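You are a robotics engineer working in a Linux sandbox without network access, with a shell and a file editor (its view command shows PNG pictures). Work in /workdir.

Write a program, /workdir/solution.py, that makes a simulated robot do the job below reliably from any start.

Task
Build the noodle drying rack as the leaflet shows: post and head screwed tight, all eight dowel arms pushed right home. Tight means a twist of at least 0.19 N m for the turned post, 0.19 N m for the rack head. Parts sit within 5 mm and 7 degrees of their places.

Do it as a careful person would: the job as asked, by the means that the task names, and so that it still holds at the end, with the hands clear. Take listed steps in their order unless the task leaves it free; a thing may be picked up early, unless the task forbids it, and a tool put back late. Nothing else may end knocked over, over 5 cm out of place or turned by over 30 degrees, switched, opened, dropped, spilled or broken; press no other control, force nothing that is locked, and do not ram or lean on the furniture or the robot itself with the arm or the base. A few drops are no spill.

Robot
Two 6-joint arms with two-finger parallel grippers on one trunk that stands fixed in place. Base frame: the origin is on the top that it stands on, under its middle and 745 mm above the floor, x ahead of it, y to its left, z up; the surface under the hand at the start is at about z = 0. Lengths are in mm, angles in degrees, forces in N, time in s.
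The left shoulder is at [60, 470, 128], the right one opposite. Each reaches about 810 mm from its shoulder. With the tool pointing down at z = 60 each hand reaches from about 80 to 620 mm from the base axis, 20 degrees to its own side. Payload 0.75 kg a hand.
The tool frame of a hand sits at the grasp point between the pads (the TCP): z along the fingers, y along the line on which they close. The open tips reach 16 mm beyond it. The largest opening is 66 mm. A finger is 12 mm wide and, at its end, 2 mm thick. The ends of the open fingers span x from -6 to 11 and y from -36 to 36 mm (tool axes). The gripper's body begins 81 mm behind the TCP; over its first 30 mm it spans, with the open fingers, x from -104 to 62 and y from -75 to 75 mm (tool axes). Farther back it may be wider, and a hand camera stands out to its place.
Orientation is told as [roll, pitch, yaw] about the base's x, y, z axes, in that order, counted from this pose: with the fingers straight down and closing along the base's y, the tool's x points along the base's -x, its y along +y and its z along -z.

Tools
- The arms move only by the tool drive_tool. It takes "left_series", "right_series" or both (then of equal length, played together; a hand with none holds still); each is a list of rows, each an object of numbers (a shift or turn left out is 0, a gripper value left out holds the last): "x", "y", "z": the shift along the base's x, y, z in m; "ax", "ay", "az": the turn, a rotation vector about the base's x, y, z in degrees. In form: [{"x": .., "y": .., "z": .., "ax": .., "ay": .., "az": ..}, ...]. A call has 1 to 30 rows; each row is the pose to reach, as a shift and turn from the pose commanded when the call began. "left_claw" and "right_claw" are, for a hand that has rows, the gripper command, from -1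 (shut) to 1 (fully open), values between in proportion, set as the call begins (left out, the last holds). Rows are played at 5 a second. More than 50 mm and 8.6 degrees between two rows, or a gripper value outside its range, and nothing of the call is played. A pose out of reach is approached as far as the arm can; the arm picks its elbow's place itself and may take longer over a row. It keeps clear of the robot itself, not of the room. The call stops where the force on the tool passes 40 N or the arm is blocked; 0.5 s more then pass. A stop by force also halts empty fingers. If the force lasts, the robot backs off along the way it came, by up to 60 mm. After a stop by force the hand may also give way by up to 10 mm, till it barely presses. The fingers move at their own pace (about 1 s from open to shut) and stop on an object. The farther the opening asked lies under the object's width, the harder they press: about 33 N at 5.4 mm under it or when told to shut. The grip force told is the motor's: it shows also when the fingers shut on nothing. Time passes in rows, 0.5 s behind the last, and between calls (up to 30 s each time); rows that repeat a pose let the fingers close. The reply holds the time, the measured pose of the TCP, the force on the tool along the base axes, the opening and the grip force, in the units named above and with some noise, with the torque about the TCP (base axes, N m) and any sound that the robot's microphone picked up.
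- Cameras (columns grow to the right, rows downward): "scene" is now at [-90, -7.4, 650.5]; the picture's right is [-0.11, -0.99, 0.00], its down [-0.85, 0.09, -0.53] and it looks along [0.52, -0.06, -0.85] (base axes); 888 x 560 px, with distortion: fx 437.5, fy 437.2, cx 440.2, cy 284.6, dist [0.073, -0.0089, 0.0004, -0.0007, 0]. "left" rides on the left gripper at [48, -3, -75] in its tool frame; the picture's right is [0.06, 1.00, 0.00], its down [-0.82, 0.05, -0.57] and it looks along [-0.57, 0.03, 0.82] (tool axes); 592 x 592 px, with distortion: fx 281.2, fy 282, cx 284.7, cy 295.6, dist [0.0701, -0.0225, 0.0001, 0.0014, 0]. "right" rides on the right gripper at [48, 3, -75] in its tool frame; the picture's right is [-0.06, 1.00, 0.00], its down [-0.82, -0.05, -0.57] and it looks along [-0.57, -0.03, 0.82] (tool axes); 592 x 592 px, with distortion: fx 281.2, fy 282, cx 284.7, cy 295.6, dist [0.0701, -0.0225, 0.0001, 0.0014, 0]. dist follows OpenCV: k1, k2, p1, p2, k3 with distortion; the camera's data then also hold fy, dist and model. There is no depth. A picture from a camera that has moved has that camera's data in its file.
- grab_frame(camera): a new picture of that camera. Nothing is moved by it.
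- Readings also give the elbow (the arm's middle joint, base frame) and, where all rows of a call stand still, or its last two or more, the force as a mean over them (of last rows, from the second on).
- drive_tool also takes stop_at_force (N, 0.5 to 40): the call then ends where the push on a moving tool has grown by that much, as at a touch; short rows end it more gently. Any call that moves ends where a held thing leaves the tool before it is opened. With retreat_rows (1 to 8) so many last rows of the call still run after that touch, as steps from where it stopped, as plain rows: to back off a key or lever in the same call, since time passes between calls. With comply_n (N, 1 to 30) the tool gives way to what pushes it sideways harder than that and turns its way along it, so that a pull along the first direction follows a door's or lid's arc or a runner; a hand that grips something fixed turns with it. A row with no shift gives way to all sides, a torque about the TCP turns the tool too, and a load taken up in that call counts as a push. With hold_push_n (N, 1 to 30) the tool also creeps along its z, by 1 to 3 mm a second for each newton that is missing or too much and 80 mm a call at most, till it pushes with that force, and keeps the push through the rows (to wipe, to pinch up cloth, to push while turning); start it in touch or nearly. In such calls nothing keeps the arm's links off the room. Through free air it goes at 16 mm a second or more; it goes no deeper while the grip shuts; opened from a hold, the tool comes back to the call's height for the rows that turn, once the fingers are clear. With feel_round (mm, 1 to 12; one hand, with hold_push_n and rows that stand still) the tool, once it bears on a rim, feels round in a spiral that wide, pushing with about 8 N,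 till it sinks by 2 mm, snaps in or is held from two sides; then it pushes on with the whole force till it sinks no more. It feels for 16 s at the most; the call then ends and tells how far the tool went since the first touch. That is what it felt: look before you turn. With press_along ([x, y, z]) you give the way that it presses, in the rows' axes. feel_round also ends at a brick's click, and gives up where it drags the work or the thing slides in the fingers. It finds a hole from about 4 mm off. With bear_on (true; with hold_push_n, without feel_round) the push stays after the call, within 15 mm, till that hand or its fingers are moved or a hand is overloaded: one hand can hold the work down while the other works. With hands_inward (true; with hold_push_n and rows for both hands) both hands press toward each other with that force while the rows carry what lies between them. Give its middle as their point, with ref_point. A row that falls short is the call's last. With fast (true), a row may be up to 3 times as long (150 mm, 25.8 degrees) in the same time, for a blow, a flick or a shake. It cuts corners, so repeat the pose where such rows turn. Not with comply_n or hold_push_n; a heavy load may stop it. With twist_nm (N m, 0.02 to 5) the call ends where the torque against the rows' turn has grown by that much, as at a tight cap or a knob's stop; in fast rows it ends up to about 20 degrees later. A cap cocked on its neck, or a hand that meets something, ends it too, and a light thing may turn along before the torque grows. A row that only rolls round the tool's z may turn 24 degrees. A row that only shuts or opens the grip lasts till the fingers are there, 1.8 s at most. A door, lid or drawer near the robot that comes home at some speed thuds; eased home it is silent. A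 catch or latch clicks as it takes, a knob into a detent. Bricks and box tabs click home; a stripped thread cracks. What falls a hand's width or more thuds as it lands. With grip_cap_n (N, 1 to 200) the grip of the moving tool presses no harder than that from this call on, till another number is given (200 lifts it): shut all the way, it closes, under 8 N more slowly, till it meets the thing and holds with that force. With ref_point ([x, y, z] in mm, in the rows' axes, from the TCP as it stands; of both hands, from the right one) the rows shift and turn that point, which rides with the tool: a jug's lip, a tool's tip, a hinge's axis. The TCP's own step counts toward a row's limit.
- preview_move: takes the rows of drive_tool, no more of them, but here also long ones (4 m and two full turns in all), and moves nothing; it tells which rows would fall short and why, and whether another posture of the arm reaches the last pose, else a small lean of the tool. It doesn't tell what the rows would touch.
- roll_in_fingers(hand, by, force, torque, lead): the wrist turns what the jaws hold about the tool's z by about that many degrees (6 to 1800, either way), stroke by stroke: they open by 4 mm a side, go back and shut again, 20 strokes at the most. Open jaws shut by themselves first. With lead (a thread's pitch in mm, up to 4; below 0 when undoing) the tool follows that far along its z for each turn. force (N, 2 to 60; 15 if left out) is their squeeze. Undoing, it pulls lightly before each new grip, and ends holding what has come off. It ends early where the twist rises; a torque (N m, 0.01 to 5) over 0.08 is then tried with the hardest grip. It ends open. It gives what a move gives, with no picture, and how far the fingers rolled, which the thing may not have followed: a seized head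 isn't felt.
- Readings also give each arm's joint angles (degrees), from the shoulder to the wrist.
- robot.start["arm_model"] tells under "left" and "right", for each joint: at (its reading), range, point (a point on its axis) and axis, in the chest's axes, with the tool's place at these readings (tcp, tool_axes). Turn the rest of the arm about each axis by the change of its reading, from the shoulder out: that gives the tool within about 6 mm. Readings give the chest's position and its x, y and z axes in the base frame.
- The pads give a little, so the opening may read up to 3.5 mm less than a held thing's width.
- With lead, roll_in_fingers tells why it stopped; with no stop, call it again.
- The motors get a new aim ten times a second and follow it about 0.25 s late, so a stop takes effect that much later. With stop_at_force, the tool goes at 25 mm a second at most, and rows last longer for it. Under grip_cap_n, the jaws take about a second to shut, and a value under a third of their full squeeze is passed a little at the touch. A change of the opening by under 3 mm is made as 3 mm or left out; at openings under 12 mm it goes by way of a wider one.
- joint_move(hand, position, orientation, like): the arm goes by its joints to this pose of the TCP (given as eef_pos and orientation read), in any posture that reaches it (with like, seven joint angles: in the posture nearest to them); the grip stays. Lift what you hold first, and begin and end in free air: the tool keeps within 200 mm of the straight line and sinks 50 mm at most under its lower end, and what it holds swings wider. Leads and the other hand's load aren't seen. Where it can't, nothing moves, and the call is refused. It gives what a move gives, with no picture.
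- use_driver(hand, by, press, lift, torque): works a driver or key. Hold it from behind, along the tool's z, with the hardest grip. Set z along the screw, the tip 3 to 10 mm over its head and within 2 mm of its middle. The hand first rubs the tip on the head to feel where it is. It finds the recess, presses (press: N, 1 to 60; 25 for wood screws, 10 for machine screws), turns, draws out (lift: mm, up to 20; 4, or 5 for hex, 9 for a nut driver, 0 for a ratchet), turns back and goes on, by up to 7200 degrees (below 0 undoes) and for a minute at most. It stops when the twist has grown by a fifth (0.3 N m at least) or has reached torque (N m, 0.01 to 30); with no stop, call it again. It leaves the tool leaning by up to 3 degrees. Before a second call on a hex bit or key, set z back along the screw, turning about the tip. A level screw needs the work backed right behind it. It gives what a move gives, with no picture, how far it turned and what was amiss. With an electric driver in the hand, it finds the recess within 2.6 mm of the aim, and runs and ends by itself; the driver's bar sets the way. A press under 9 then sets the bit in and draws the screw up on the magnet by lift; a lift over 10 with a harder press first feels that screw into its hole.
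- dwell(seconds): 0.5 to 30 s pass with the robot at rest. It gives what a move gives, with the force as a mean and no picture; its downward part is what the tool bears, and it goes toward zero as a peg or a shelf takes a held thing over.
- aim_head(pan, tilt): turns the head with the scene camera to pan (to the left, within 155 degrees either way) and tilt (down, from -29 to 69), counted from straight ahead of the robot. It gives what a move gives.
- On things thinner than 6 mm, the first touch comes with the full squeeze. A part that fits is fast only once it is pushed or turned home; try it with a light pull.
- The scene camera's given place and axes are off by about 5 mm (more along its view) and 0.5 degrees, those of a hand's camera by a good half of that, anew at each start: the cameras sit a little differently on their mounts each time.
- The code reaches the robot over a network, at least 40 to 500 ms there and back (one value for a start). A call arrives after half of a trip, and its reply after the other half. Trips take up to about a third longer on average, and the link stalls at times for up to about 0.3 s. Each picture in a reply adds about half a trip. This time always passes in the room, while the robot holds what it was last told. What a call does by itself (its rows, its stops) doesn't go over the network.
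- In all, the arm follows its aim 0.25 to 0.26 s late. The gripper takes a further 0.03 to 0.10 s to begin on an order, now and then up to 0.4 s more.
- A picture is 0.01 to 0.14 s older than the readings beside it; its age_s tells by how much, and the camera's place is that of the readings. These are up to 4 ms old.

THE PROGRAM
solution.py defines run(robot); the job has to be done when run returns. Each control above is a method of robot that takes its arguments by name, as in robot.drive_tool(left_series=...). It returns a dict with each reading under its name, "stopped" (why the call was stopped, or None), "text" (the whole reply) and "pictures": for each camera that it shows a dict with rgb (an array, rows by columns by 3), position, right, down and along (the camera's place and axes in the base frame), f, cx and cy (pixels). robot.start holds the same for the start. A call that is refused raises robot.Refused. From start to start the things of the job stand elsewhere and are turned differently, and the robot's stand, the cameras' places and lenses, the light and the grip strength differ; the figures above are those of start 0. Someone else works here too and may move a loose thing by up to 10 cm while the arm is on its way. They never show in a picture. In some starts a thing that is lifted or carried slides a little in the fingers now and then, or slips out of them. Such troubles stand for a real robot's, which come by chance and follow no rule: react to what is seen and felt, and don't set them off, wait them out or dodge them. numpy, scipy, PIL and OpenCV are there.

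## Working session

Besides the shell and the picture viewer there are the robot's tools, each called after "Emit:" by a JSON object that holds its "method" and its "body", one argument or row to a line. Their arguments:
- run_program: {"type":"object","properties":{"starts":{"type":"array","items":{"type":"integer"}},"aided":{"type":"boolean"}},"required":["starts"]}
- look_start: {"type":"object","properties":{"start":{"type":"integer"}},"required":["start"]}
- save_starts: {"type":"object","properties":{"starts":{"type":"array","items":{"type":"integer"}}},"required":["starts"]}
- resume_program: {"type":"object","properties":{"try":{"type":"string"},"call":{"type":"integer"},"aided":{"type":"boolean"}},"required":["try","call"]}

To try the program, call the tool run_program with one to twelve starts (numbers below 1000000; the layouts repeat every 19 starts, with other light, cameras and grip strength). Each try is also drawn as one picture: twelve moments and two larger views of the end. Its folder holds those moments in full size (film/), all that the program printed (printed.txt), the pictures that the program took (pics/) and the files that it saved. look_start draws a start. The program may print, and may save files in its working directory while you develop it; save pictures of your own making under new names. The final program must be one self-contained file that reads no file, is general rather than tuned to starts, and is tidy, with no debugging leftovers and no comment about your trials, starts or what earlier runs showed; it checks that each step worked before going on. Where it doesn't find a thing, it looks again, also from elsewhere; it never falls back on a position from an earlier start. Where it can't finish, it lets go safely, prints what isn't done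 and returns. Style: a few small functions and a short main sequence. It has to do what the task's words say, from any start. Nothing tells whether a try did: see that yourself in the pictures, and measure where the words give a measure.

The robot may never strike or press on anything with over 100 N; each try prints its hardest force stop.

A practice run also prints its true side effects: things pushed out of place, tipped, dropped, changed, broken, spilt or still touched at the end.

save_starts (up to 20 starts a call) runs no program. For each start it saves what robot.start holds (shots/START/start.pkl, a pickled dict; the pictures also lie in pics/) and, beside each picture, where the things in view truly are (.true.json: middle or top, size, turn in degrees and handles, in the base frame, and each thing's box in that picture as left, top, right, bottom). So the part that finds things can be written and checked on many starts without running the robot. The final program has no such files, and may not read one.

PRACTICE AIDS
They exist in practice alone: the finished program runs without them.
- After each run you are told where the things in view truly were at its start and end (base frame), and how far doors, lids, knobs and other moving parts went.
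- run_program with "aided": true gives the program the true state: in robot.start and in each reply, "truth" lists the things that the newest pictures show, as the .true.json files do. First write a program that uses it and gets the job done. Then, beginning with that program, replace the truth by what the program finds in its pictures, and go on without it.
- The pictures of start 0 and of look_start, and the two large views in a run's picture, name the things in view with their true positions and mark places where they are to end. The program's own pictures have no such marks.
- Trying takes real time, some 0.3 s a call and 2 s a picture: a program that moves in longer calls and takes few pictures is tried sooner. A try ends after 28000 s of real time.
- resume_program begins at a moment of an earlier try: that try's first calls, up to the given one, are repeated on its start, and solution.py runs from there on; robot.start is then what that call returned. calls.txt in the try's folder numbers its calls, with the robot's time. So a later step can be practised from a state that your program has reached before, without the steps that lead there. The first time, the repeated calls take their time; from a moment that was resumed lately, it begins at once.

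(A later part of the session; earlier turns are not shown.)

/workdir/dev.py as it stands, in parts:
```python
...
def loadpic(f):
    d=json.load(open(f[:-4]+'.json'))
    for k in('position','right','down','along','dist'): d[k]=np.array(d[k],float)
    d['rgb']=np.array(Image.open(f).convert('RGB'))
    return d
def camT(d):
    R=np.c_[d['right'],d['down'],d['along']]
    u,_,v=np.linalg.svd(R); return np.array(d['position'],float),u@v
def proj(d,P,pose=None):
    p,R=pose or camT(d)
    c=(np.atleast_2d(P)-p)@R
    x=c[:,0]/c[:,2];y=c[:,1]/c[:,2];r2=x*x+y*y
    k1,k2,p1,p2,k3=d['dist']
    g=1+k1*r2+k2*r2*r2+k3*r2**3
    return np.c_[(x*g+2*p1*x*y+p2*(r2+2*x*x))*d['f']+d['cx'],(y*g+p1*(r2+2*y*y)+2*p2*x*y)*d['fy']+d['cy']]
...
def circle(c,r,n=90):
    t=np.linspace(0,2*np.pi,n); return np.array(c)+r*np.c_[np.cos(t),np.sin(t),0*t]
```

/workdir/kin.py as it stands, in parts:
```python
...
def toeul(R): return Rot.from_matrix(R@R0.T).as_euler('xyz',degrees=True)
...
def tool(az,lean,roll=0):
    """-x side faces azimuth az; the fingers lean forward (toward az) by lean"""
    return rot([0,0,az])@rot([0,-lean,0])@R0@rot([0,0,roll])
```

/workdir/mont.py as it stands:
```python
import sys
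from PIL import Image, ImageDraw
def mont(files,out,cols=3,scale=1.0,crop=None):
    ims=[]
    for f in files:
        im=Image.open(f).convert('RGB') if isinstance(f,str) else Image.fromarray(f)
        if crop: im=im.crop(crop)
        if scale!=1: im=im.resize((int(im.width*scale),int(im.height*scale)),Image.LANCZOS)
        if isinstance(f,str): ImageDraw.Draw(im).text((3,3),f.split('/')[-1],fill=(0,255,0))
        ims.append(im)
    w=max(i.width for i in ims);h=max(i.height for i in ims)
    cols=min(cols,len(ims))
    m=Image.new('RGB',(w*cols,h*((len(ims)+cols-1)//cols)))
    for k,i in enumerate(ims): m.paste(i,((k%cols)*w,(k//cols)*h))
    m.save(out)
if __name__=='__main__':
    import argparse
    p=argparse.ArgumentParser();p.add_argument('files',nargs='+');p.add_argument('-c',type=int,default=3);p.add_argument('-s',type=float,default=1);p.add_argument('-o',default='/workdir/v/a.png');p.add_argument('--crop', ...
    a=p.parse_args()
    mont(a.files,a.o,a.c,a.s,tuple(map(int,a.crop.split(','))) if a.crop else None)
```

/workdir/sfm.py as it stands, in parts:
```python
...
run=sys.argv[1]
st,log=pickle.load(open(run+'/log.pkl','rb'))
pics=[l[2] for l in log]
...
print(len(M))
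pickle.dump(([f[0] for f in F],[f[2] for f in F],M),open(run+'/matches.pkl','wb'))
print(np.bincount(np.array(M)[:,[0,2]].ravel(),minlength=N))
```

```bash
cd /workdir; cat > ba.py <<'EOF'
from dev import *
import sys
import scipy.sparse as sp, scipy.sparse.linalg as spl
from scipy.sparse.csgraph import connected_components
run=sys.argv[1]
st,log=pickle.load(open(run+'/log.pkl','rb')); pics=[l[2] for l in log]
UV,RY,M=pickle.load(open(run+'/matches.pkl','rb')); M=np.array(M)
N=len(pics); off=np.r_[0,np.cumsum([len(u) for u in UV])]
a=off[M[:,0]]+M[:,1]; b=off[M[:,2]]+M[:,3]
n,lab=connected_components(sp.coo_matrix((np.ones(len(a)),(a,b)),shape=(off[-1],)*2),directed=False)
used=np.unique(np.r_[a,b]); cam=np.searchsorted(off,used,side='right')-1
xy=np.concatenate(RY)[used,:2]; _,tr=np.unique(lab[used],return_inverse=True)
P0=np.array([camT(p)[0] for p in pics]); R0=np.array([camT(p)[1] for p in pics])
P=P0.copy();R=R0.copy()
def tri():
    r=np.einsum('nij,nj->ni',R[cam],np.c_[xy,np.ones(len(xy))]); r/=np.linalg.norm(r,axis=1)[:,None]
    A=np.eye(3)-r[:,:,None]*r[:,None]; H=np.zeros((tr.max()+1,3,3)); g=np.zeros((tr.max()+1,3))
    np.add.at(H,tr,A); np.add.at(g,tr,np.einsum('nij,nj->ni',A,P[cam]))
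    return np.linalg.solve(H+1e-9*np.eye(3),g[...,None])[...,0],np.linalg.eigvalsh(H)[:,0]
def skew(v):
    S=np.zeros(v.shape[:-1]+(3,3));S[...,0,1]=-v[...,2];S[...,0,2]=v[...,1];S[...,1,0]=v[...,2];S[...,1,2]=-v[...,0];S[...,2,0]=-v[...,1];S[...,2,1]=v[...,0];return S
for sc in (20,10,5,3,2,1,0.7,0.5,0.5):
    X,ev=tri()
    for it in range(5):
        d=X[tr]-P[cam]; c=np.einsum('nji,nj->ni',R[cam],d)
        good=(c[:,2]>80)&(c[:,2]<3000)&(ev[tr]>0.004); z=np.where(good,c[:,2],1)
        e=(c[:,:2]/z[:,None]-xy)*280; en=np.linalg.norm(e,axis=1)
        w=np.sqrt(good/(1+(en/sc)**2))/sc
        Jc=np.zeros((len(e),2,3));Jc[:,0,0]=Jc[:,1,1]=1/z;Jc[:,:,2]=-c[:,:2]/z[:,None]**2;Jc*=280*w[:,None,None]
        JX=Jc@R[cam].transpose(0,2,1); JR=JX@skew(d)
        Jall=np.concatenate([-JX,JR,JX],2)
        cols=np.c_[cam[:,None]*6+np.arange(6),6*N+tr[:,None]*3+np.arange(3)]
        Js=sp.csr_matrix((Jall.ravel(),(np.repeat(np.arange(2*len(e)),9),np.repeat(cols[:,None],2,1).ravel())),shape=(2*len(e),6*N+3*len(X)))
        pw=np.tile([1/20]*3+[1/0.1]*3,N)**2
        pe=np.c_[P-P0,Rot.from_matrix(R@R0.transpose(0,2,1)).as_rotvec()].ravel()
        H=(Js.T@Js+sp.diags(np.r_[pw,np.full(3*len(X),1e-4)])).tocsc(); g=Js.T@(e*w[:,None]).ravel(); g[:6*N]+=pw*pe
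        dx=-spl.spsolve(H,g); dc=dx[:6*N].reshape(N,6)
        P+=dc[:,:3]; R=Rot.from_rotvec(dc[:,3:]).as_matrix()@R; X+=dx[6*N:].reshape(-1,3)
    print(sc,np.median(en[good]),(en[good]<1).mean(),good.sum())
inl=good&(en<1); cnt=np.bincount(tr[inl],minlength=len(X))
print(np.bincount(cam[inl],minlength=N))
# level the table
Y=X[cnt>=3]; best=None
Y0=Y[abs(Y[:,2])<25]; w=np.ones(len(Y0))
for s in (10,5,3,2,1,1,.5,.5,.5):
    A=np.c_[Y0[:,:2],np.ones(len(Y0))]; co=np.linalg.lstsq(A*w[:,None],Y0[:,2]*w,rcond=None)[0]; r=Y0[:,2]-A@co; w=1/(1+(r/s)**2)
print('plane',co,(abs(r)<1).sum(),len(r),np.median(abs(r)))
nrm=np.r_[-co[:2],1];nrm/=np.linalg.norm(nrm); Q=Rot.align_vectors([[0,0,1]],[nrm])[0].as_matrix()
P=(P-[0,0,co[2]])@Q.T;X=(X-[0,0,co[2]])@Q.T;R=Q@R
pickle.dump((P,R,X,cnt,np.bincount(cam[inl],minlength=N)),open(run+'/ba.pkl','wb'))
np.set_printoptions(suppress=True,precision=1,linewidth=160)
for i in range(0,N,3): print(log[i][0],P[i]-P0[i],Rot.from_matrix(R[i]@R0[i].T).as_rotvec(degrees=True))
EOF
time python3 ba.py runs/003_start0
```

```text
Still running in the background as job /tmp/bash_jobs.1000/5a13c13f7f46 (pid 1157).
```

```bash
cd /workdir; kill -- -$(cat /tmp/bash_jobs.1000/5a13c13f7f46/pid); python3 - <<'EOF'
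s=open('ba.py').read()
s=s.replace("dx=-spl.spsolve(H,g); dc","""H=H.tocsr();Hc=H[:6*N,:6*N].toarray();W=H[:6*N,6*N:];V=np.zeros((len(X),3,3));np.add.at(V,tr,JX.transpose(0,2,1)@JX);Vi=sp.bsr_matrix((np.linalg.inv(V+1e-4*np.eye(3)),np.arange(len(X)),np.arange(len(X)+1))).tocsr()
        WV=W@Vi;d1=-np.linalg.solve(Hc-(WV@W.T).toarray(),g[:6*N]-WV@g[6*N:]);dx=np.r_[d1,-Vi@(g[6*N:]+W.T@d1)];dc""")
open('ba.py','w').write(s)
EOF
export OMP_NUM_THREADS=1; time timeout 200 python3 -u ba.py runs/003_start0
```

```text
20 1.231073217639557 0.40307644011929056 12742
10 0.7950468538693022 0.588072451158744 12643
5 0.6443275126781821 0.6557922242457835 12629
3 0.5734883724267736 0.6902577890241973 12646
2 0.5329619230087171 0.7075083161729764 12626
1 0.46325599893028274 0.7173534072900158 12620
0.7 0.4285379778252905 0.7106264869151467 12610
0.5 0.4106016004665103 0.7025140772464112 12609
0.5 0.40925878401557697 0.7023922686945501 12624
[314  71 220 169 103 175 115 118 137 211  96 103  19 149 247  62 193 144
 134 137 130  94 189 158  51 164 114 118 122  69 187 223  78 195  75 103
  61  56 157 179 150  67 154 200 253  99 152 201  27 170 281 286  32 195
 314  57 121 154 214 205  95]
plane [-3.11323343e-02  2.69240577e-03  1.05469281e+01] 120 565 3.0296714277752583
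scene [-4.6  4.4  1.8] [ 0.3  0.1 -0.3]
left [-6.5 -5.7 -3.1] [-1.3 -3.6 -0.1]
left [-7.  -6.9 -3.4] [-1.1 -3.2 -0.7]
left [-10.8  -7.8   0.9] [-0.3 -3.4  0.1]
left [-11.8   5.2  -6.5] [ 0.5 -2.7  0.6]
left [-10.7   0.7  -5.3] [-0.  -4.1  0.4]
left [-11.   -5.7  -5.4] [-0.9 -4.   0.3]
left [-17.7 -10.1   0.5] [-1.4 -2.7 -0.6]
left [-4.9 -2.9 -3.2] [-0.3 -3.3  0.3]
left [-10.2  -8.1  -4.5] [-1.  -3.4 -0.3]
left [-14.2  -8.7  -1.4] [-0.8 -3.2  0.7]
right [-8.2  6.7  0.1] [-0.2 -1.2 -2. ]
right [-5.5  9.2  1.1] [ 0.3 -2.2 -1.8]
right [-8.2  6.5 -0.2] [-0.9 -1.  -1.4]
right [-7.8  5.2  2.7] [-0.6 -2.  -1.2]
right [-6.5  7.5  0.6] [ 0.4 -2.1 -0.7]
right [-6.8  9.5  3.9] [-0.9 -1.8 -0.9]
right [-6.8  5.2  1.3] [-0.8 -1.4 -1.6]
right [-6.5  3.5  2.3] [-1.  -1.1 -1.4]
right [-8.8  6.7  1.2] [-0.1 -1.6 -1.4]
right [-7.3  7.2  0.7] [-1.5 -2.6 -0.9]
real	0m2.815s
user	0m2.588s
sys	0m0.164s
```

```bash
cd /workdir; cat > solution.py <<'EOF'
import sys; sys.path.insert(0,'/workdir')
from kin import *
def run(robot):
    def jm(h,p,R):
        try: r=robot.joint_move(hand=h,position=[float(x) for x in p],orientation=[float(x) for x in toeul(R)])
        except robot.Refused as e: print(e); return
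        robot.dwell(seconds=0.5); robot.grab_frame(camera=h); print(r[h+'_joint angles'],r[h+'_eef_pos'])
    jm('right',[300,-250,200],tool(-90,0))
    jm('right',[327,-215,75],tool(-90,20))
    jm('right',[327,-215,60],tool(-90,35))
    jm('right',[327,-215,200],tool(-90,0))
    jm('right',[260,-130,200],tool(90,0))
    jm('right',[260,-120,70],tool(90,30))
    jm('right',[260,-130,200],tool(90,0))
    jm('left',[400,318,200],tool(-5,0))
    jm('left',[470,310,100],tool(-5,-30))
    jm('left',[400,318,200],tool(85,0))
    jm('left',[445,170,200],tool(85,0))
    jm('left',[445,170,60],tool(85,15))
    jm('left',[445,170,200],tool(85,0))
EOF
```

```text
(no output)
```

Emit:
{"method": "run_program", "body": {
  "starts": [0]
}}

```text
start 0: the program ran to its end; ended at 39 s after 39 calls; force stops 0; side effects: none; picture: runs/004_start0/film.png
truly, at the start (base frame, mm): noodle rack foot middle [260.0, 13.0, 20.0], turned 165.0 degrees; dowel arm middle [190.0, 326.0, 20.0], turned 6.0 degrees; dowel arm middle [195.0, 283.0, 20.0], turned 6.0 degrees; dowel arm middle [200.0, 241.0, 20.0], turned 6.0 degrees; dowel arm middle [205.0, 196.0, 20.0], turned 6.0 degrees; dowel arm middle [168.0, -180.0, 20.0], turned 1.0 degrees; dowel arm middle [169.0, -223.0, 20.0], turned 1.0 degrees; dowel arm middle [170.0, -266.0, 20.0], turned 1.0 degrees; dowel arm middle [171.0, -309.0, 20.0], turned 1.0 degrees; turned post middle [453.0, 318.0, 23.0], turned 85.0 degrees; rack head middle [327.0, -314.0, 28.0], turned -118.0 degrees; rack leaflet middle [524.0, -404.0, 133.0], turned -90.0 degrees; dowel rest middle [170.0, -246.0, 10.0], turned -89.0 degrees; dowel rest middle [198.0, 261.0, 10.0], turned -84.0 degrees
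truly, at the end (base frame, mm): noodle rack foot middle [260.0, 13.0, 20.0], turned 165.0 degrees; dowel arm middle [190.0, 326.0, 20.0], turned 6.0 degrees; dowel arm middle [195.0, 283.0, 20.0], turned 6.0 degrees; dowel arm middle [200.0, 241.0, 20.0], turned 6.0 degrees; dowel arm middle [205.0, 196.0, 20.0], turned 6.0 degrees; dowel arm middle [168.0, -180.0, 20.0], turned 1.0 degrees; dowel arm middle [169.0, -223.0, 20.0], turned 1.0 degrees; dowel arm middle [170.0, -266.0, 20.0], turned 1.0 degrees; dowel arm middle [171.0, -309.0, 20.0], turned 1.0 degrees; turned post middle [453.0, 318.0, 23.0], turned 85.0 degrees; rack head middle [327.0, -314.0, 28.0], turned -118.0 degrees; dowel rest middle [170.0, -246.0, 10.0], turned -89.0 degrees; dowel rest middle [198.0, 261.0, 10.0], turned -84.0 degrees; fine semolina bag middle [565.0, 520.0, 85.0], turned -80.0 degrees; rack leaflet middle [524.0, -404.0, 133.0], turned -90.0 degrees
[42.3, -4.9, 0.0, 102.5, 0.0, 83.9, 132.3] [300.6, -250.4, 193.0]
[50.2, 18.1, 0.0, 99.0, -12.3, 79.7, 143.9] [323.4, -219.1, 71.0]
[54.1, 27.7, 0.0, 91.6, -19.3, 90.6, 148.7] [324.3, -217.5, 55.8]
[43.7, 3.6, 0.0, 92.8, -0.1, 85.4, 133.9] [327.8, -214.5, 190.1]
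[59.3, 7.1, 0.0, 87.7, 0.0, 86.2, -30.3] [259.7, -133.2, 193.6]
[51.5, 5.5, 0.0, 122.7, 33.8, 34.2, -64.1] [257.5, -121.0, 60.2]
[59.3, 7.2, 0.0, 87.4, 0.2, 86.4, -30.8] [259.6, -132.3, 194.0]
[24.2, 4.3, 0.0, 91.9, 0.1, 85.8, 19.5] [400.4, 316.7, 190.5]
[18.4, 40.7, 0.0, 59.0, 6.9, 110.2, 14.1] [468.1, 311.1, 94.2]
[24.1, 4.1, 0.0, 92.3, 0.1, 85.3, 108.6] [400.6, 317.7, 190.0]
[37.9, 27.1, 0.0, 58.1, 0.1, 95.4, 122.6] [443.4, 171.0, 193.4]
[42.8, 37.4, 0.0, 68.0, -11.3, 84.5, 129.5] [443.0, 169.0, 57.4]
[37.9, 28.8, 0.0, 57.9, -0.3, 95.6, 123.1] [446.0, 171.2, 180.0]
```

```bash
cd /workdir; python3 - <<'EOF'
import glob
from PIL import Image
fs=sorted(glob.glob('runs/004_start0/pics/*.png'))[3:]
from mont import mont
mont([fs[i] for i in (1,2,5,8,11,7)],'v/a.png',3,1)
EOF
```

```text
(no output)
```

View /workdir/v/a.png

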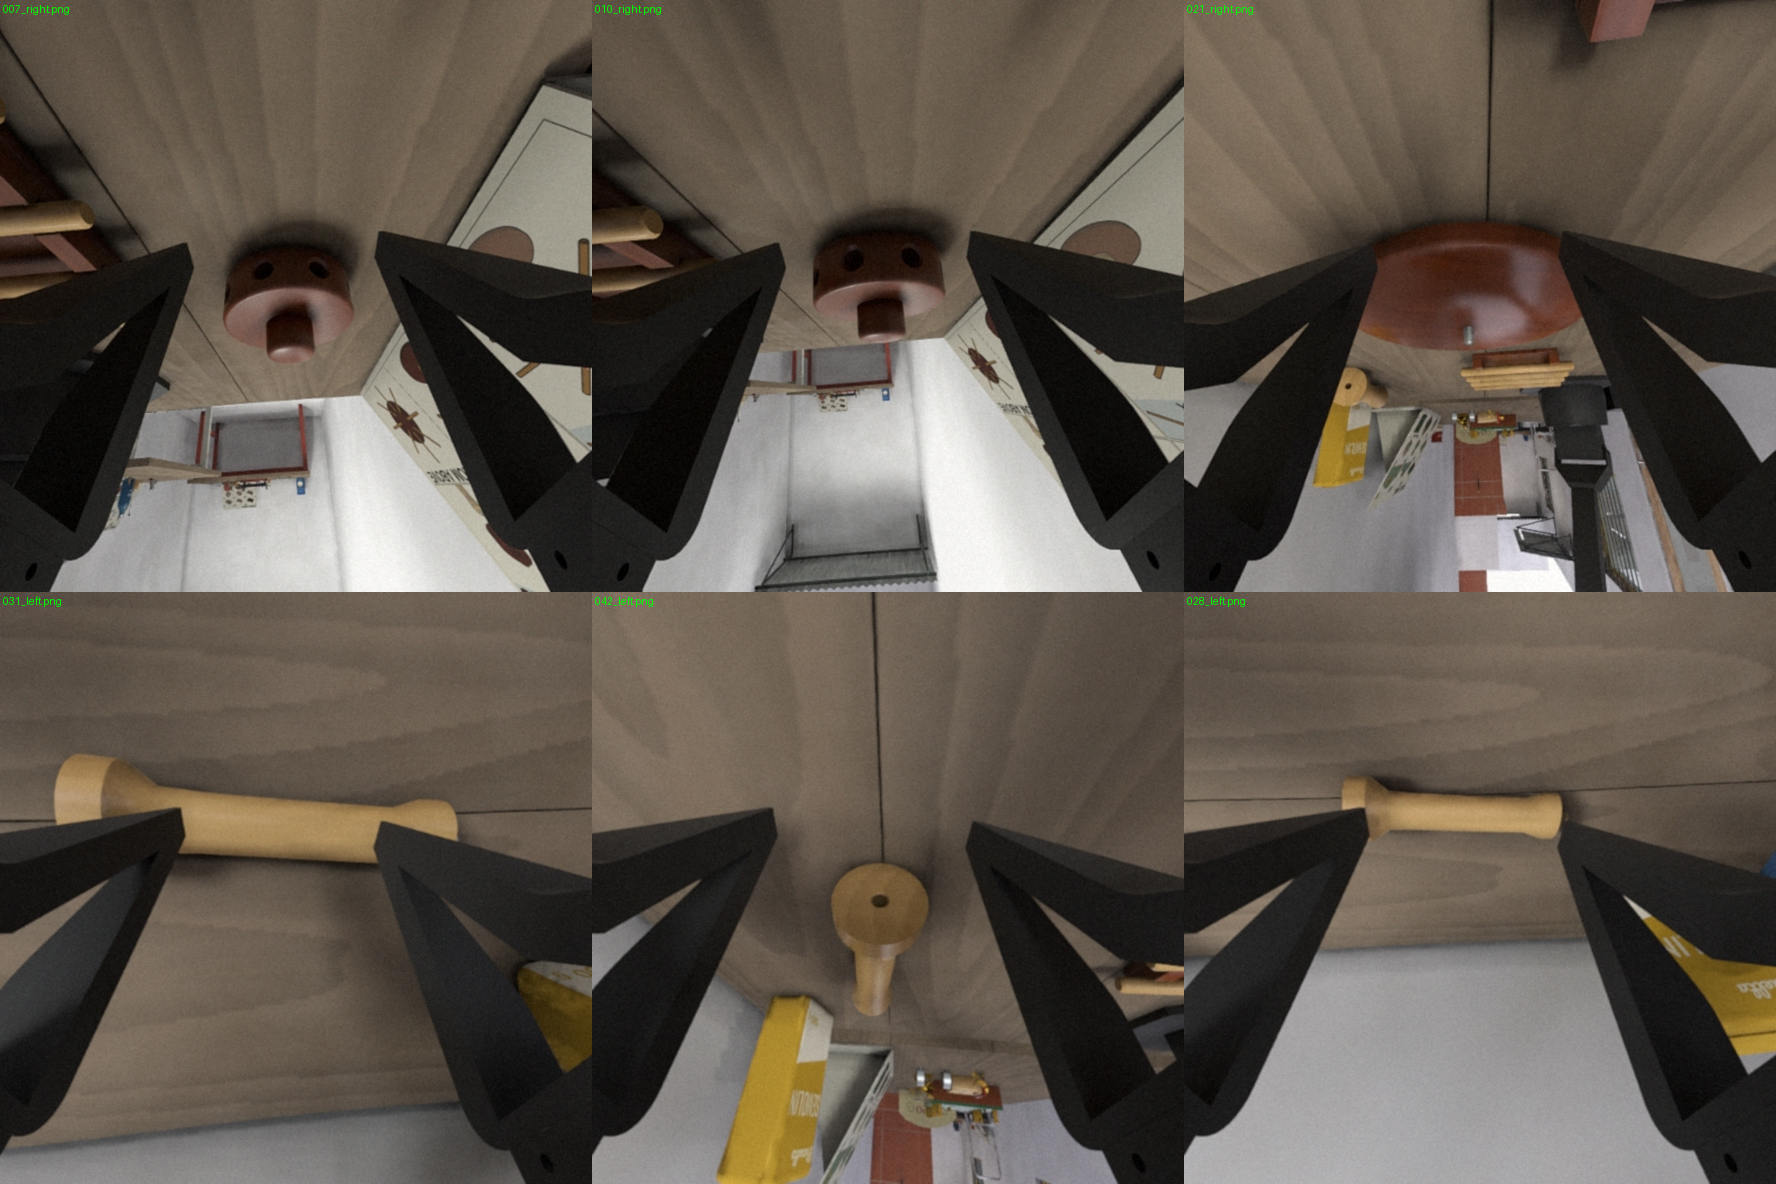

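```bash
cd /workdir; python3 - <<'EOF'
from dev import *
np.set_printoptions(suppress=True,precision=2,linewidth=200)
for s in range(19):
    d=loadpic(f'shots/{s}/pics/000_scene.png'); T=json.load(open(f'shots/{s}/pics/000_scene.true.json'))['things']
    im=cv2.GaussianBlur(d['rgb'].astype(np.float32),(0,0),0.8)
    def smp(P):
        u=proj(d,P).astype(np.float32); v=cv2.remap(im,u[:,:1],u[:,1:],1)[:,0]+2
        l=np.log(v); return v,np.c_[l[:,0]-l[:,1],l[:,1]-l[:,2]]
    foot=[t for t in T if 'foot' in t['name']][0]; c=foot['centre']
    f=smp(np.r_[circle([*c[:2],18],60),circle([*c[:2],15],80)])
    tb=smp(np.r_[circle([*c[:2],0],130),circle([350,0,0],100)])
    p=[t for t in T if 'post' in t['name']][0]; y=np.radians(p['yaw'])
    po=smp(np.array(p['centre'])+np.linspace(-60,60,30)[:,None]*[np.cos(y),np.sin(y),0])
    print(s,*[f"{n} {np.median(x[0],0).astype(int)} {np.median(x[1],0)}" for n,x in(('tab',tb),('red',f),('yel',po))],np.percentile(f[1][:,0],5).round(2))
EOF
```

```text
0 tab [125 105  88] [0.14 0.18] red [124  71  52] [0.54 0.29] yel [189 152 100] [0.22 0.42] 0.42
1 tab [113  97  81] [0.12 0.18] red [113  66  49] [0.53 0.3 ] yel [176 143  92] [0.2  0.44] 0.35
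2 tab [92 76 64] [0.17 0.17] red [92 52 38] [0.58 0.3 ] yel [131  98  63] [0.29 0.43] 0.52
3 tab [91 76 64] [0.16 0.17] red [87 50 37] [0.56 0.28] yel [69 53 39] [0.24 0.32] 0.38
4 tab [93 86 79] [0.07 0.09] red [95 61 51] [0.44 0.17] yel [68 61 53] [0.07 0.09] 0.25
5 tab [116  96  81] [0.16 0.17] red [122  69  52] [0.56 0.27] yel [211 169 111] [0.22 0.41] 0.38
6 tab [103  83  67] [0.2  0.22] red [102  55  40] [0.59 0.32] yel [141 105  69] [0.29 0.43] 0.46
7 tab [225 199 175] [0.11 0.13] red [222 139 111] [0.47 0.21] yel [256 256 218] [0.   0.11] 0.31
8 tab [98 85 74] [0.15 0.14] red [95 54 42] [0.55 0.24] yel [158 126  86] [0.23 0.38] 0.4
9 tab [44 41 39] [0.06 0.06] red [45 26 22] [0.5  0.18] yel [36 33 31] [0.12 0.09] 0.46
10 tab [103  91  78] [0.11 0.16] red [103  61  46] [0.52 0.28] yel [135 109  73] [0.2  0.41] 0.35
11 tab [97 84 73] [0.12 0.15] red [100  58  44] [0.53 0.25] yel [82 72 56] [0.16 0.2 ] 0.39
12 tab [91 80 73] [0.1  0.11] red [94 57 46] [0.5  0.22] yel [78 70 63] [0.13 0.16] 0.3
13 tab [117  94  81] [0.15 0.15] red [117  67  51] [0.55 0.26] yel [208 168 118] [0.21 0.34] 0.34
14 tab [79 65 56] [0.17 0.16] red [78 44 33] [0.57 0.29] yel [69 57 48] [0.21 0.2 ] 0.47
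15 tab [81 72 64] [0.12 0.11] red [78 45 35] [0.55 0.23] yel [66 58 53] [0.15 0.12] 0.04
16 tab [90 71 58] [0.21 0.22] red [92 49 34] [0.61 0.35] yel [145 105  66] [0.31 0.47] 0.44
17 tab [89 75 66] [0.15 0.13] red [86 49 38] [0.54 0.24] yel [119  93  65] [0.23 0.35] 0.42
18 tab [117  99  85] [0.14 0.16] red [116  68  52] [0.53 0.26] yel [183 148 100] [0.21 0.39] 0.38
```

```bash
cd /workdir; python3 - <<'EOF'
from dev import *
from mont import mont
ims=[]
for s in (7,9):
  for row in (0,1):
    for c in('scene','left','right'):
        d=loadpic(f'shots/{s}/pics/000_{c}.png'); im=d['rgb']
        if c=='scene': im=im[:,148:740]
        l=np.log(cv2.GaussianBlur(im.astype(np.float32),(0,0),1.2)+6)
        y=2*l[...,1]-l[...,0]-l[...,2]
        ims.append(im[:400] if row==0 else np.dstack([np.clip(128+y*450,0,255).astype(np.uint8)]*3)[:400])
mont(ims,'v/a.png',3,0.8)
EOF
```

```text
(no output)
```

View /workdir/v/a.png

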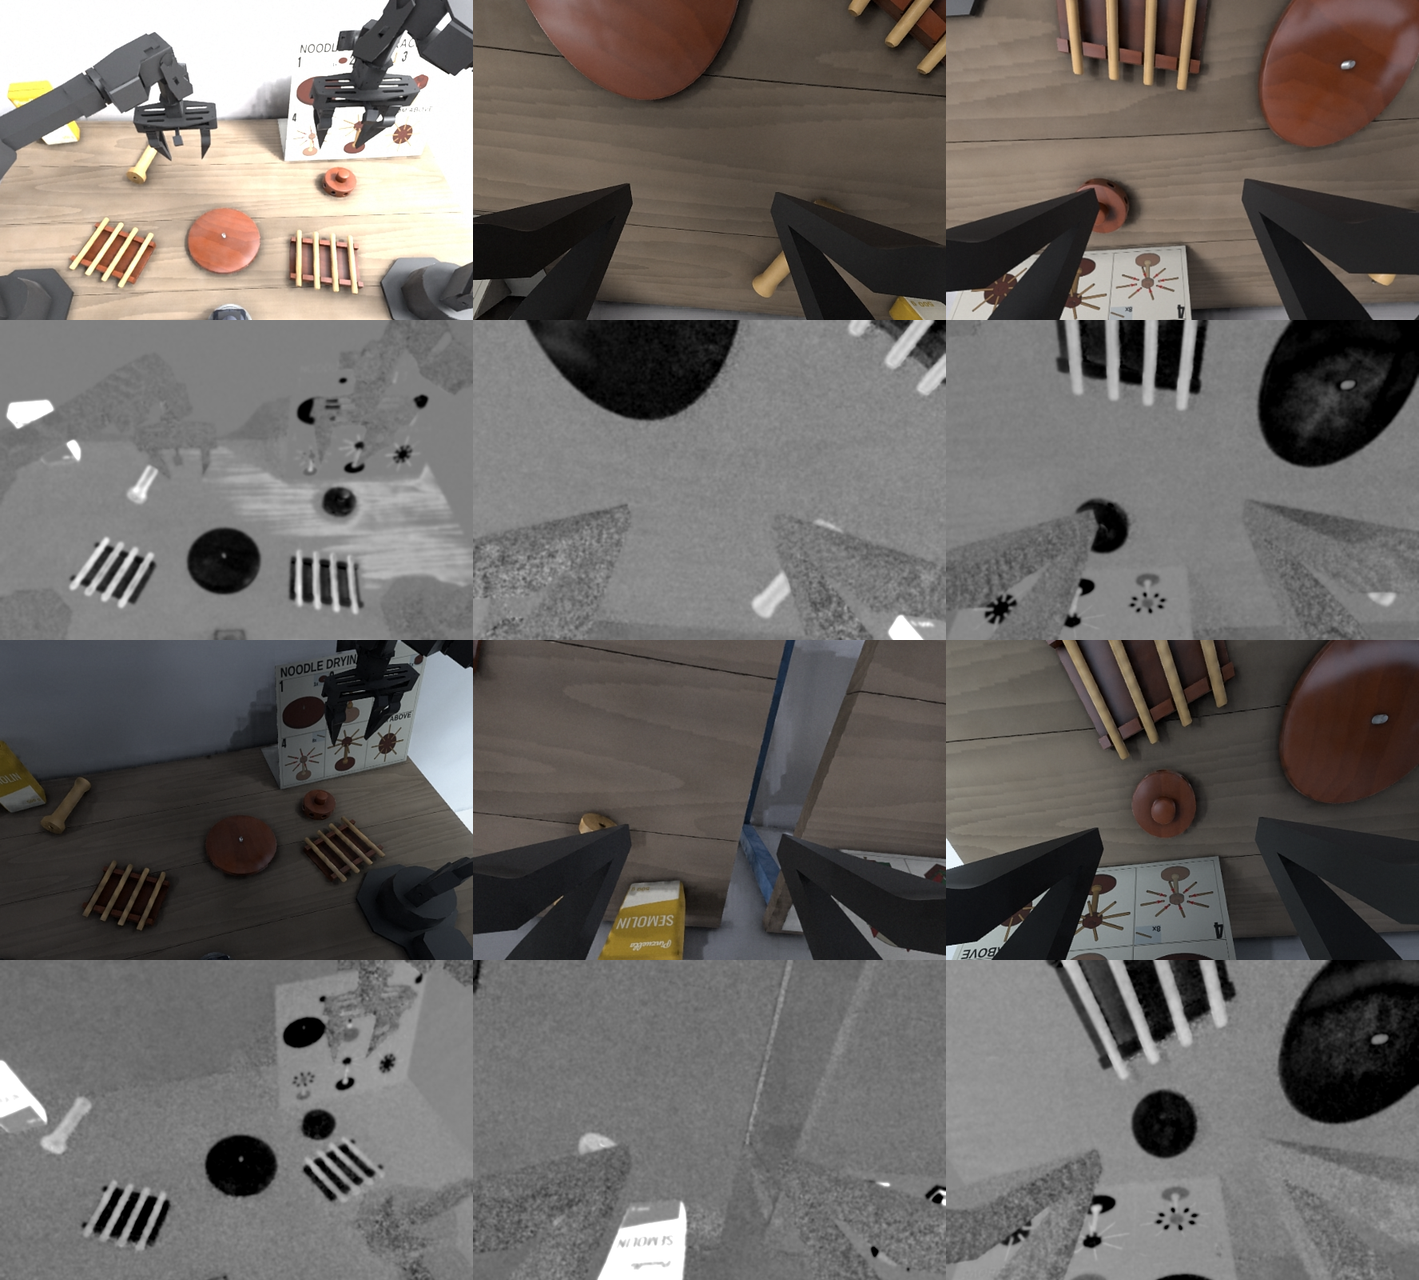

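```bash
cd /workdir; cat > vis.py <<'EOF'
import numpy as np, cv2
from scipy.spatial.transform import Rotation as Rot
from scipy.ndimage import gaussian_filter1d
def unit(v): 
    v=np.asarray(v,float); return v/np.linalg.norm(v,axis=-1,keepdims=True)
def frame(axis):
    z=unit(axis); x=unit(np.cross([0.13,0.99,0.05] if abs(z[2])>.7 else [0,0,1.],z)); return np.c_[x,np.cross(z,x),z]
class View:
    def __init__(s,pic):
        s.p=np.array(pic['position'],float); u,_,v=np.linalg.svd(np.c_[pic['right'],pic['down'],pic['along']]); s.R=u@v
        s.K=np.array([[pic['f'],0,pic['cx']],[0,pic['fy'],pic['cy']],[0,0,1]]); s.dist=np.array(pic['dist'],float)
        s.rgb=pic['rgb'].astype(np.float32); s.h,s.w=s.rgb.shape[:2]
        l=np.log(cv2.GaussianBlur(s.rgb,(0,0),1.0)+6); t=2*l[...,1]-l[...,0]-l[...,2]; s.tint=t-np.median(t)
    def lens(s,c):
        xy=np.clip(c[...,:2]/np.maximum(c[...,2:],1),-2.5,2.5); x,y=xy[...,0],xy[...,1]; r2=np.minimum(x*x+y*y,2.6)
        k1,k2,p1,p2,k3=s.dist; g=1+k1*r2+k2*r2*r2+k3*r2**3
        return np.stack([(x*g+2*p1*x*y+p2*(r2+2*x*x))*s.K[0,0]+s.K[0,2],(y*g+p1*(r2+2*y*y)+2*p2*x*y)*s.K[1,1]+s.K[1,2]],-1)
    def project(s,P): return s.lens((P-s.p)@s.R)
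    def rays(s,uv):
        n=cv2.undistortPointsIter(np.array(uv,float).reshape(-1,1,2),s.K,s.dist,None,None,(3,30,1e-8)).reshape(-1,2)
        return unit(np.c_[n,np.ones(len(n))]@s.R.T)
    def inside(s,uv,m=3): return (uv>m).all(-1)&(uv[...,0]<s.w-1-m)&(uv[...,1]<s.h-1-m)
def sample(img,uv):
    uv=uv.astype(np.float32); return cv2.remap(img,uv[...,0],uv[...,1],cv2.INTER_LINEAR,borderMode=cv2.BORDER_REPLICATE)
NR=72
def mesh(prof):
    prof=np.array(prof,float); t=np.arange(NR)*2*np.pi/NR
    return np.stack([prof[:,:1]*np.cos(t),prof[:,:1]*np.sin(t),prof[:,1:]+0*t],-1).reshape(-1,3)
def outline(v,V,step=4):
    """V world mesh -> (a,b,t), normals"""
    c=(V-v.p)@v.R; uv=v.lens(c); flat=(c[:,:2]/np.maximum(c[:,2:],1)).astype(np.float32)
    A=[];B=[];mask=np.zeros((v.h,v.w),np.uint8)
    for i in range(0,len(V)-NR,NR):
        if c[i:i+2*NR,2].min()<15: continue
        h=i+cv2.convexHull(flat[i:i+2*NR],returnPoints=False).ravel()
        A.append(h);B.append(np.roll(h,-1)); cv2.fillConvexPoly(mask,np.round(uv[h]*16).astype(np.int32),1,shift=4)
    if not A: return None
    A=np.concatenate(A);B=np.concatenate(B); L=np.r_[0,np.cumsum(np.linalg.norm(uv[B]-uv[A],axis=1))]
    s=np.arange(step/2,L[-1],step); k=np.searchsorted(L,s)-1; t=((s-L[k])/(L[k+1]-L[k]))[:,None]; a,b=A[k],B[k]
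    P=V[a]*(1-t)+V[b]*t; u=v.project(P); d=unit(v.project(P+0.01*(V[b]-V[a]))-u+1e-12); n=np.c_[d[:,1],-d[:,0]]
    ok=v.inside(u,5)
    if ok.sum()<3: return None
    ok&=sample(mask.astype(np.float32),(u+1.6*n)[None])[0]<0.3
    return a[ok],b[ok],t[ok],u[ok],n[ok]
def edges(v,u,n,sign,reach):
    s=np.arange(-reach-4,reach+4.1,0.5); tang=n[:,::-1]*[1,-1]
    g=u[:,None]+s[:,None]*n[:,None]
    T=sum(sample(v.tint,g+k*tang[:,None]) for k in(-1.5,0,1.5))*sign/3
    T=np.clip(T,-0.03,0.22)
    step=-gaussian_filter1d(T,2.5,axis=1,order=1)*8; step[:,:7]=step[:,-7:]=-1
    k=(step*(1-0.3*(s/reach)**2).clip(0.3)).argmax(1); i=np.arange(len(u)); ok=(step[i,k]>0.045)&(k>7)&(k<len(s)-8)
    s2=np.arange(-4,4.1,0.5); g=u[:,None]+(s[k][:,None]+s2)[...,None]*n[:,None]
    C=sum(sample(v.rgb,g+j*tang[:,None]) for j in(-1.5,0,1.5))/3
    G=np.linalg.norm(gaussian_filter1d(C,1.3,axis=1,order=1),axis=2)
    j=(G*np.exp(-s2**2/12))[:,3:-3].argmax(1)+3; a,b,c=G[i,j-1],G[i,j],G[i,j+1]
    ok&=(b>=a)&(b>=c)&v.inside(u+s[k][:,None]*n,4)
    return s[k]+s2[j]+0.25*(a-c)/np.minimum(a-2*b+c,-1e-6),ok
EOF
cat > geo.py <<'EOF'
from vis import *
import pickle,sys,json
from mont import mont
run=sys.argv[1]
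st,log=pickle.load(open(run+'/log.pkl','rb')); V=[View(l[2]) for l in log]
P0=np.array([v.p for v in V]);R0=np.array([v.R for v in V])
P,R,X,cnt,ninl=pickle.load(open(run+'/ba.pkl','rb'))
for v,p,r in zip(V,P,R): v.p=p;v.R=r
g0=dict(f1=3,f2=9,f3=13,fr=92,f4=20,f5=23,p1=14,p2=30,pr2=15,p3=140,pr3=14,p4=155,pr4=19,p5=175,h1=2,h2=30,h3=32,hr=43,k=15,k1=52,kr=12,dr=6)
def profs(g): return dict(foot=[(94,0),(95,g['f1']),(95,g['f2']),(g['fr'],g['f3']),(60,g['f4']),(20,g['f5'])],
  post=[(26,0),(26,g['p1']),(g['pr2'],g['p2']),(g['pr3'],g['p3']),(g['pr4'],g['p4']),(g['pr4'],g['p5'])],
  head=[(43,0),(45,g['h1']),(45,g['h2']),(g['hr'],g['h3']),(g['k'],g['h3']+.1),(g['k'],g['k1']),(g['kr'],55)],
  dowel=[(g['dr']-1,0),(g['dr'],1),(g['dr'],149),(g['dr']-1,150)])
objs=[]
for t in json.load(open('shots/%s/pics/000_scene.true.json'%run.split('start')[1]))['things']:
    c=np.array(t['centre']);y=np.radians(t['yaw']);a=np.array([np.cos(y),np.sin(y),0])
    if 'foot' in t['name']: objs.append(('foot',c*[1,1,0],np.array([0,0,1.]),-1,[.3,.3,.05,.0001,.0001]))
    if 'head' in t['name']: objs.append(('head',c*[1,1,0],np.array([0,0,1.]),-1,[.3,.3,.05,.0001,.0001]))
    if 'arm' in t['name']: objs.append(('dowel',c-75*a,a,1,[.5,.5,.3,.005,.005]))
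    if 'post' in t['name']: a=a-[0,0,.04];objs.append(('post',c-94.5*unit(a),unit(a),1,[.7,.7,.5,.007,.007]))
keys=list(g0); N=len(V); NO=len(objs)
def meshes(x):
    g={k:g0[k]+x[i] for i,k in enumerate(keys)}; pr=profs(g); out=[]
    for j,(n,o,a,s,_) in enumerate(objs):
        d=x[len(keys)+5*j:][:5]; F=frame(a); F=F@Rot.from_rotvec([d[3],d[4],0]).as_matrix()
        out.append(o+d[:3]+mesh(pr[n])@F.T)
    return out
x=np.zeros(len(keys)+5*NO); sx=np.r_[np.full(len(keys),3.),np.concatenate([o[4] for o in objs])]
if len(sys.argv)>2:
    g0=pickle.load(open(sys.argv[2],'rb'))[2]; sx[:len(keys)]=.01
def skew(v):
    S=np.zeros(v.shape[:-1]+(3,3));S[...,0,1]=-v[...,2];S[...,0,2]=v[...,1];S[...,1,0]=v[...,2];S[...,1,2]=-v[...,0];S[...,2,0]=-v[...,1];S[...,2,1]=v[...,0];return S
def gather(reach):
    M=meshes(x); dM=[[(a-b)/1e-3 for a,b in zip(meshes(x+1e-3*e),M)] for e in np.eye(len(x))]; dM=[np.stack([d[j] for d in dM],-1) for j in range(NO)]
    out=[]
    for i,v in enumerate(V):
        for j,m in enumerate(M):
            o=outline(v,m)
            if o is None or len(o[0])<3: continue
            a,b,t,u,n=o; e,ok=edges(v,u,n,objs[j][3],reach)
            Pw=m[a]*(1-t)+m[b]*t
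            JX=np.stack([((v.project(Pw+d*.01)-u)*n).sum(1)/.01 for d in np.eye(3)],1)
            Jx=np.einsum('ni,nik->nk',JX,dM[j][a]*(1-t[...,None])+dM[j][b]*t[...,None])
            out.append((i,j,Pw[ok],e[ok],JX[ok],Jx[ok]))
    return out
for reach,sc in((20,8),(14,5),(10,3),(6,2),(5,1.5),(4,1)):
    D=gather(reach); Pw=np.concatenate([d[2] for d in D]);e=np.concatenate([d[3] for d in D]);JX=np.concatenate([d[4] for d in D])
    J=np.c_[JX,np.cross(Pw,JX),(JX*Pw).sum(1)]; s=np.zeros(7)
    for _ in range(8):
        w=1/(1+((e-J@s)/sc)**2); s=np.linalg.solve(J.T@(J*w[:,None]),J.T@(w*e))
    Q=Rot.from_rotvec(s[3:6]).as_matrix()
    for v in V: v.p=Q.T@(v.p-s[:3])/(1+s[6]); v.R=Q.T@v.R
    print(reach,np.median(abs(e)),s.round(3))
Pb=np.array([v.p for v in V]);Rb=np.array([v.R for v in V])
for reach,sc in((8,3),(6,2),(4,1),(3,.7),(3,.5),(2,.4),(2,.4)):
    D=gather(reach); n=6*N+len(x); dx=np.zeros(n)
    pw=np.r_[np.tile([1/2]*3+[1/.008]*3,N),1/sx]**2
    pe=np.r_[np.c_[np.array([v.p for v in V])-Pb,Rot.from_matrix(np.array([v.R for v in V])@Rb.transpose(0,2,1)).as_rotvec()].ravel(),x]
    for _ in range(4):
        H=np.diag(pw);g=-pw*pe
        for i,j,Pw,e,JX,Jx in D:
            J=np.c_[-JX,-np.cross(Pw-V[i].p,JX),Jx]; idx=np.r_[6*i:6*i+6,6*N:n]
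            w=1/(1+((e-J@dx[idx])/sc)**2)**2/sc**2/3; H[np.ix_(idx,idx)]+=J.T@(J*w[:,None]); g[idx]+=J.T@(w*e)
        dx=np.linalg.solve(H,g)
    for i,v in enumerate(V): v.p=v.p+dx[6*i:6*i+3]; v.R=Rot.from_rotvec(dx[6*i+3:6*i+6]).as_matrix()@v.R
    x+=dx[6*N:]
    print(reach,{k:round(np.median(abs(np.concatenate([d[3] for d in D if objs[d[1]][0]==k]))),2) for k in profs(g0)})
g={k:round(g0[k]+x[i],2) for i,k in enumerate(keys)}; print({k:float(v) for k,v in g.items()}); print(x[len(keys):].reshape(-1,5).round(2))
C=np.linalg.inv(H); sd=np.sqrt(np.diag(C))[:6*N].reshape(N,6)
pickle.dump((np.array([v.p for v in V]),np.array([v.R for v in V]),g,sd),open(run+'/geo.pkl','wb'))
ims=[]
for i in (0,3,8,33,37,42):
    v=V[i];im=cv2.resize(log[i][2]['rgb'],None,fx=2,fy=2,interpolation=cv2.INTER_CUBIC)
    for m in meshes(x):
        o=outline(v,m)
        if o:
            for u in o[3]*2+.5: cv2.circle(im,(int(round(u[0])),int(round(u[1]))),0,(0,255,0),-1)
    ims.append(im[:750,:1184])
mont(ims[2:],'v/a.png',2,.75)
EOF
export OMP_NUM_THREADS=1; time timeout 500 python3 -u geo.py runs/003_start0
```

```text
20 4.4119328781962395 [-6.841e+00  3.278e+00 -4.220e-01 -1.000e-03 -6.000e-03  2.000e-03
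  3.000e-03]
14 1.0001131171811721 [-0.091 -0.032  0.398  0.001  0.001  0.     0.   ]
10 0.9903712719678879 [-0.007  0.009 -0.088  0.     0.    -0.    -0.   ]
6 0.9020163901150227 [ 0.003  0.032 -0.135  0.     0.    -0.     0.   ]
5 0.8313006013631821 [-0.003  0.044 -0.052 -0.     0.001 -0.     0.   ]
4 0.7299599200487137 [ 0.011  0.046 -0.075 -0.     0.001 -0.     0.   ]
8 {'foot': np.float64(1.94), 'post': np.float64(0.61), 'head': np.float64(0.68), 'dowel': np.float64(0.5)}
6 {'foot': np.float64(0.3), 'post': np.float64(0.29), 'head': np.float64(0.36), 'dowel': np.float64(0.27)}
4 {'foot': np.float64(0.26), 'post': np.float64(0.22), 'head': np.float64(0.32), 'dowel': np.float64(0.22)}
3 {'foot': np.float64(0.23), 'post': np.float64(0.17), 'head': np.float64(0.25), 'dowel': np.float64(0.16)}
3 {'foot': np.float64(0.21), 'post': np.float64(0.16), 'head': np.float64(0.23), 'dowel': np.float64(0.15)}
2 {'foot': np.float64(0.2), 'post': np.float64(0.14), 'head': np.float64(0.22), 'dowel': np.float64(0.14)}
2 {'foot': np.float64(0.2), 'post': np.float64(0.13), 'head': np.float64(0.21), 'dowel': np.float64(0.13)}
{'f1': 1.79, 'f2': 14.83, 'f3': 15.12, 'fr': 94.85, 'f4': 20.0, 'f5': 23.0, 'p1': 16.05, 'p2': 32.09, 'pr2': 15.27, 'p3': 141.08, 'pr3': 15.0, 'p4': 162.5, 'pr4': 19.36, 'p5': 176.09, 'h1': 0.46, 'h2': 29.04, 'h3': 29.16, 'hr': 44.95, 'k': 15.39, 'k1': 51.99, 'kr': 11.41, 'dr': 6.09}
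[[ 0.15  0.34  0.03  0.    0.  ]
 [ 0.58  0.86 -0.25  0.    0.  ]
 [ 0.2   1.04 -0.19  0.    0.  ]
 [-0.08  0.22 -0.18  0.    0.  ]
 [-0.31  0.44 -0.31  0.    0.  ]
 [-0.17 -0.57 -0.34  0.    0.01]
 [-0.11 -0.63 -0.28  0.    0.01]
 [ 0.08 -0.76 -0.34  0.    0.01]
 [ 0.08 -0.85 -0.35  0.    0.01]
 [ 1.01  0.71 -1.12 -0.   -0.  ]
 [-0.07 -0.73 -0.   -0.    0.  ]]
real	0m15.026s
user	0m14.631s
sys	0m0.334s
```

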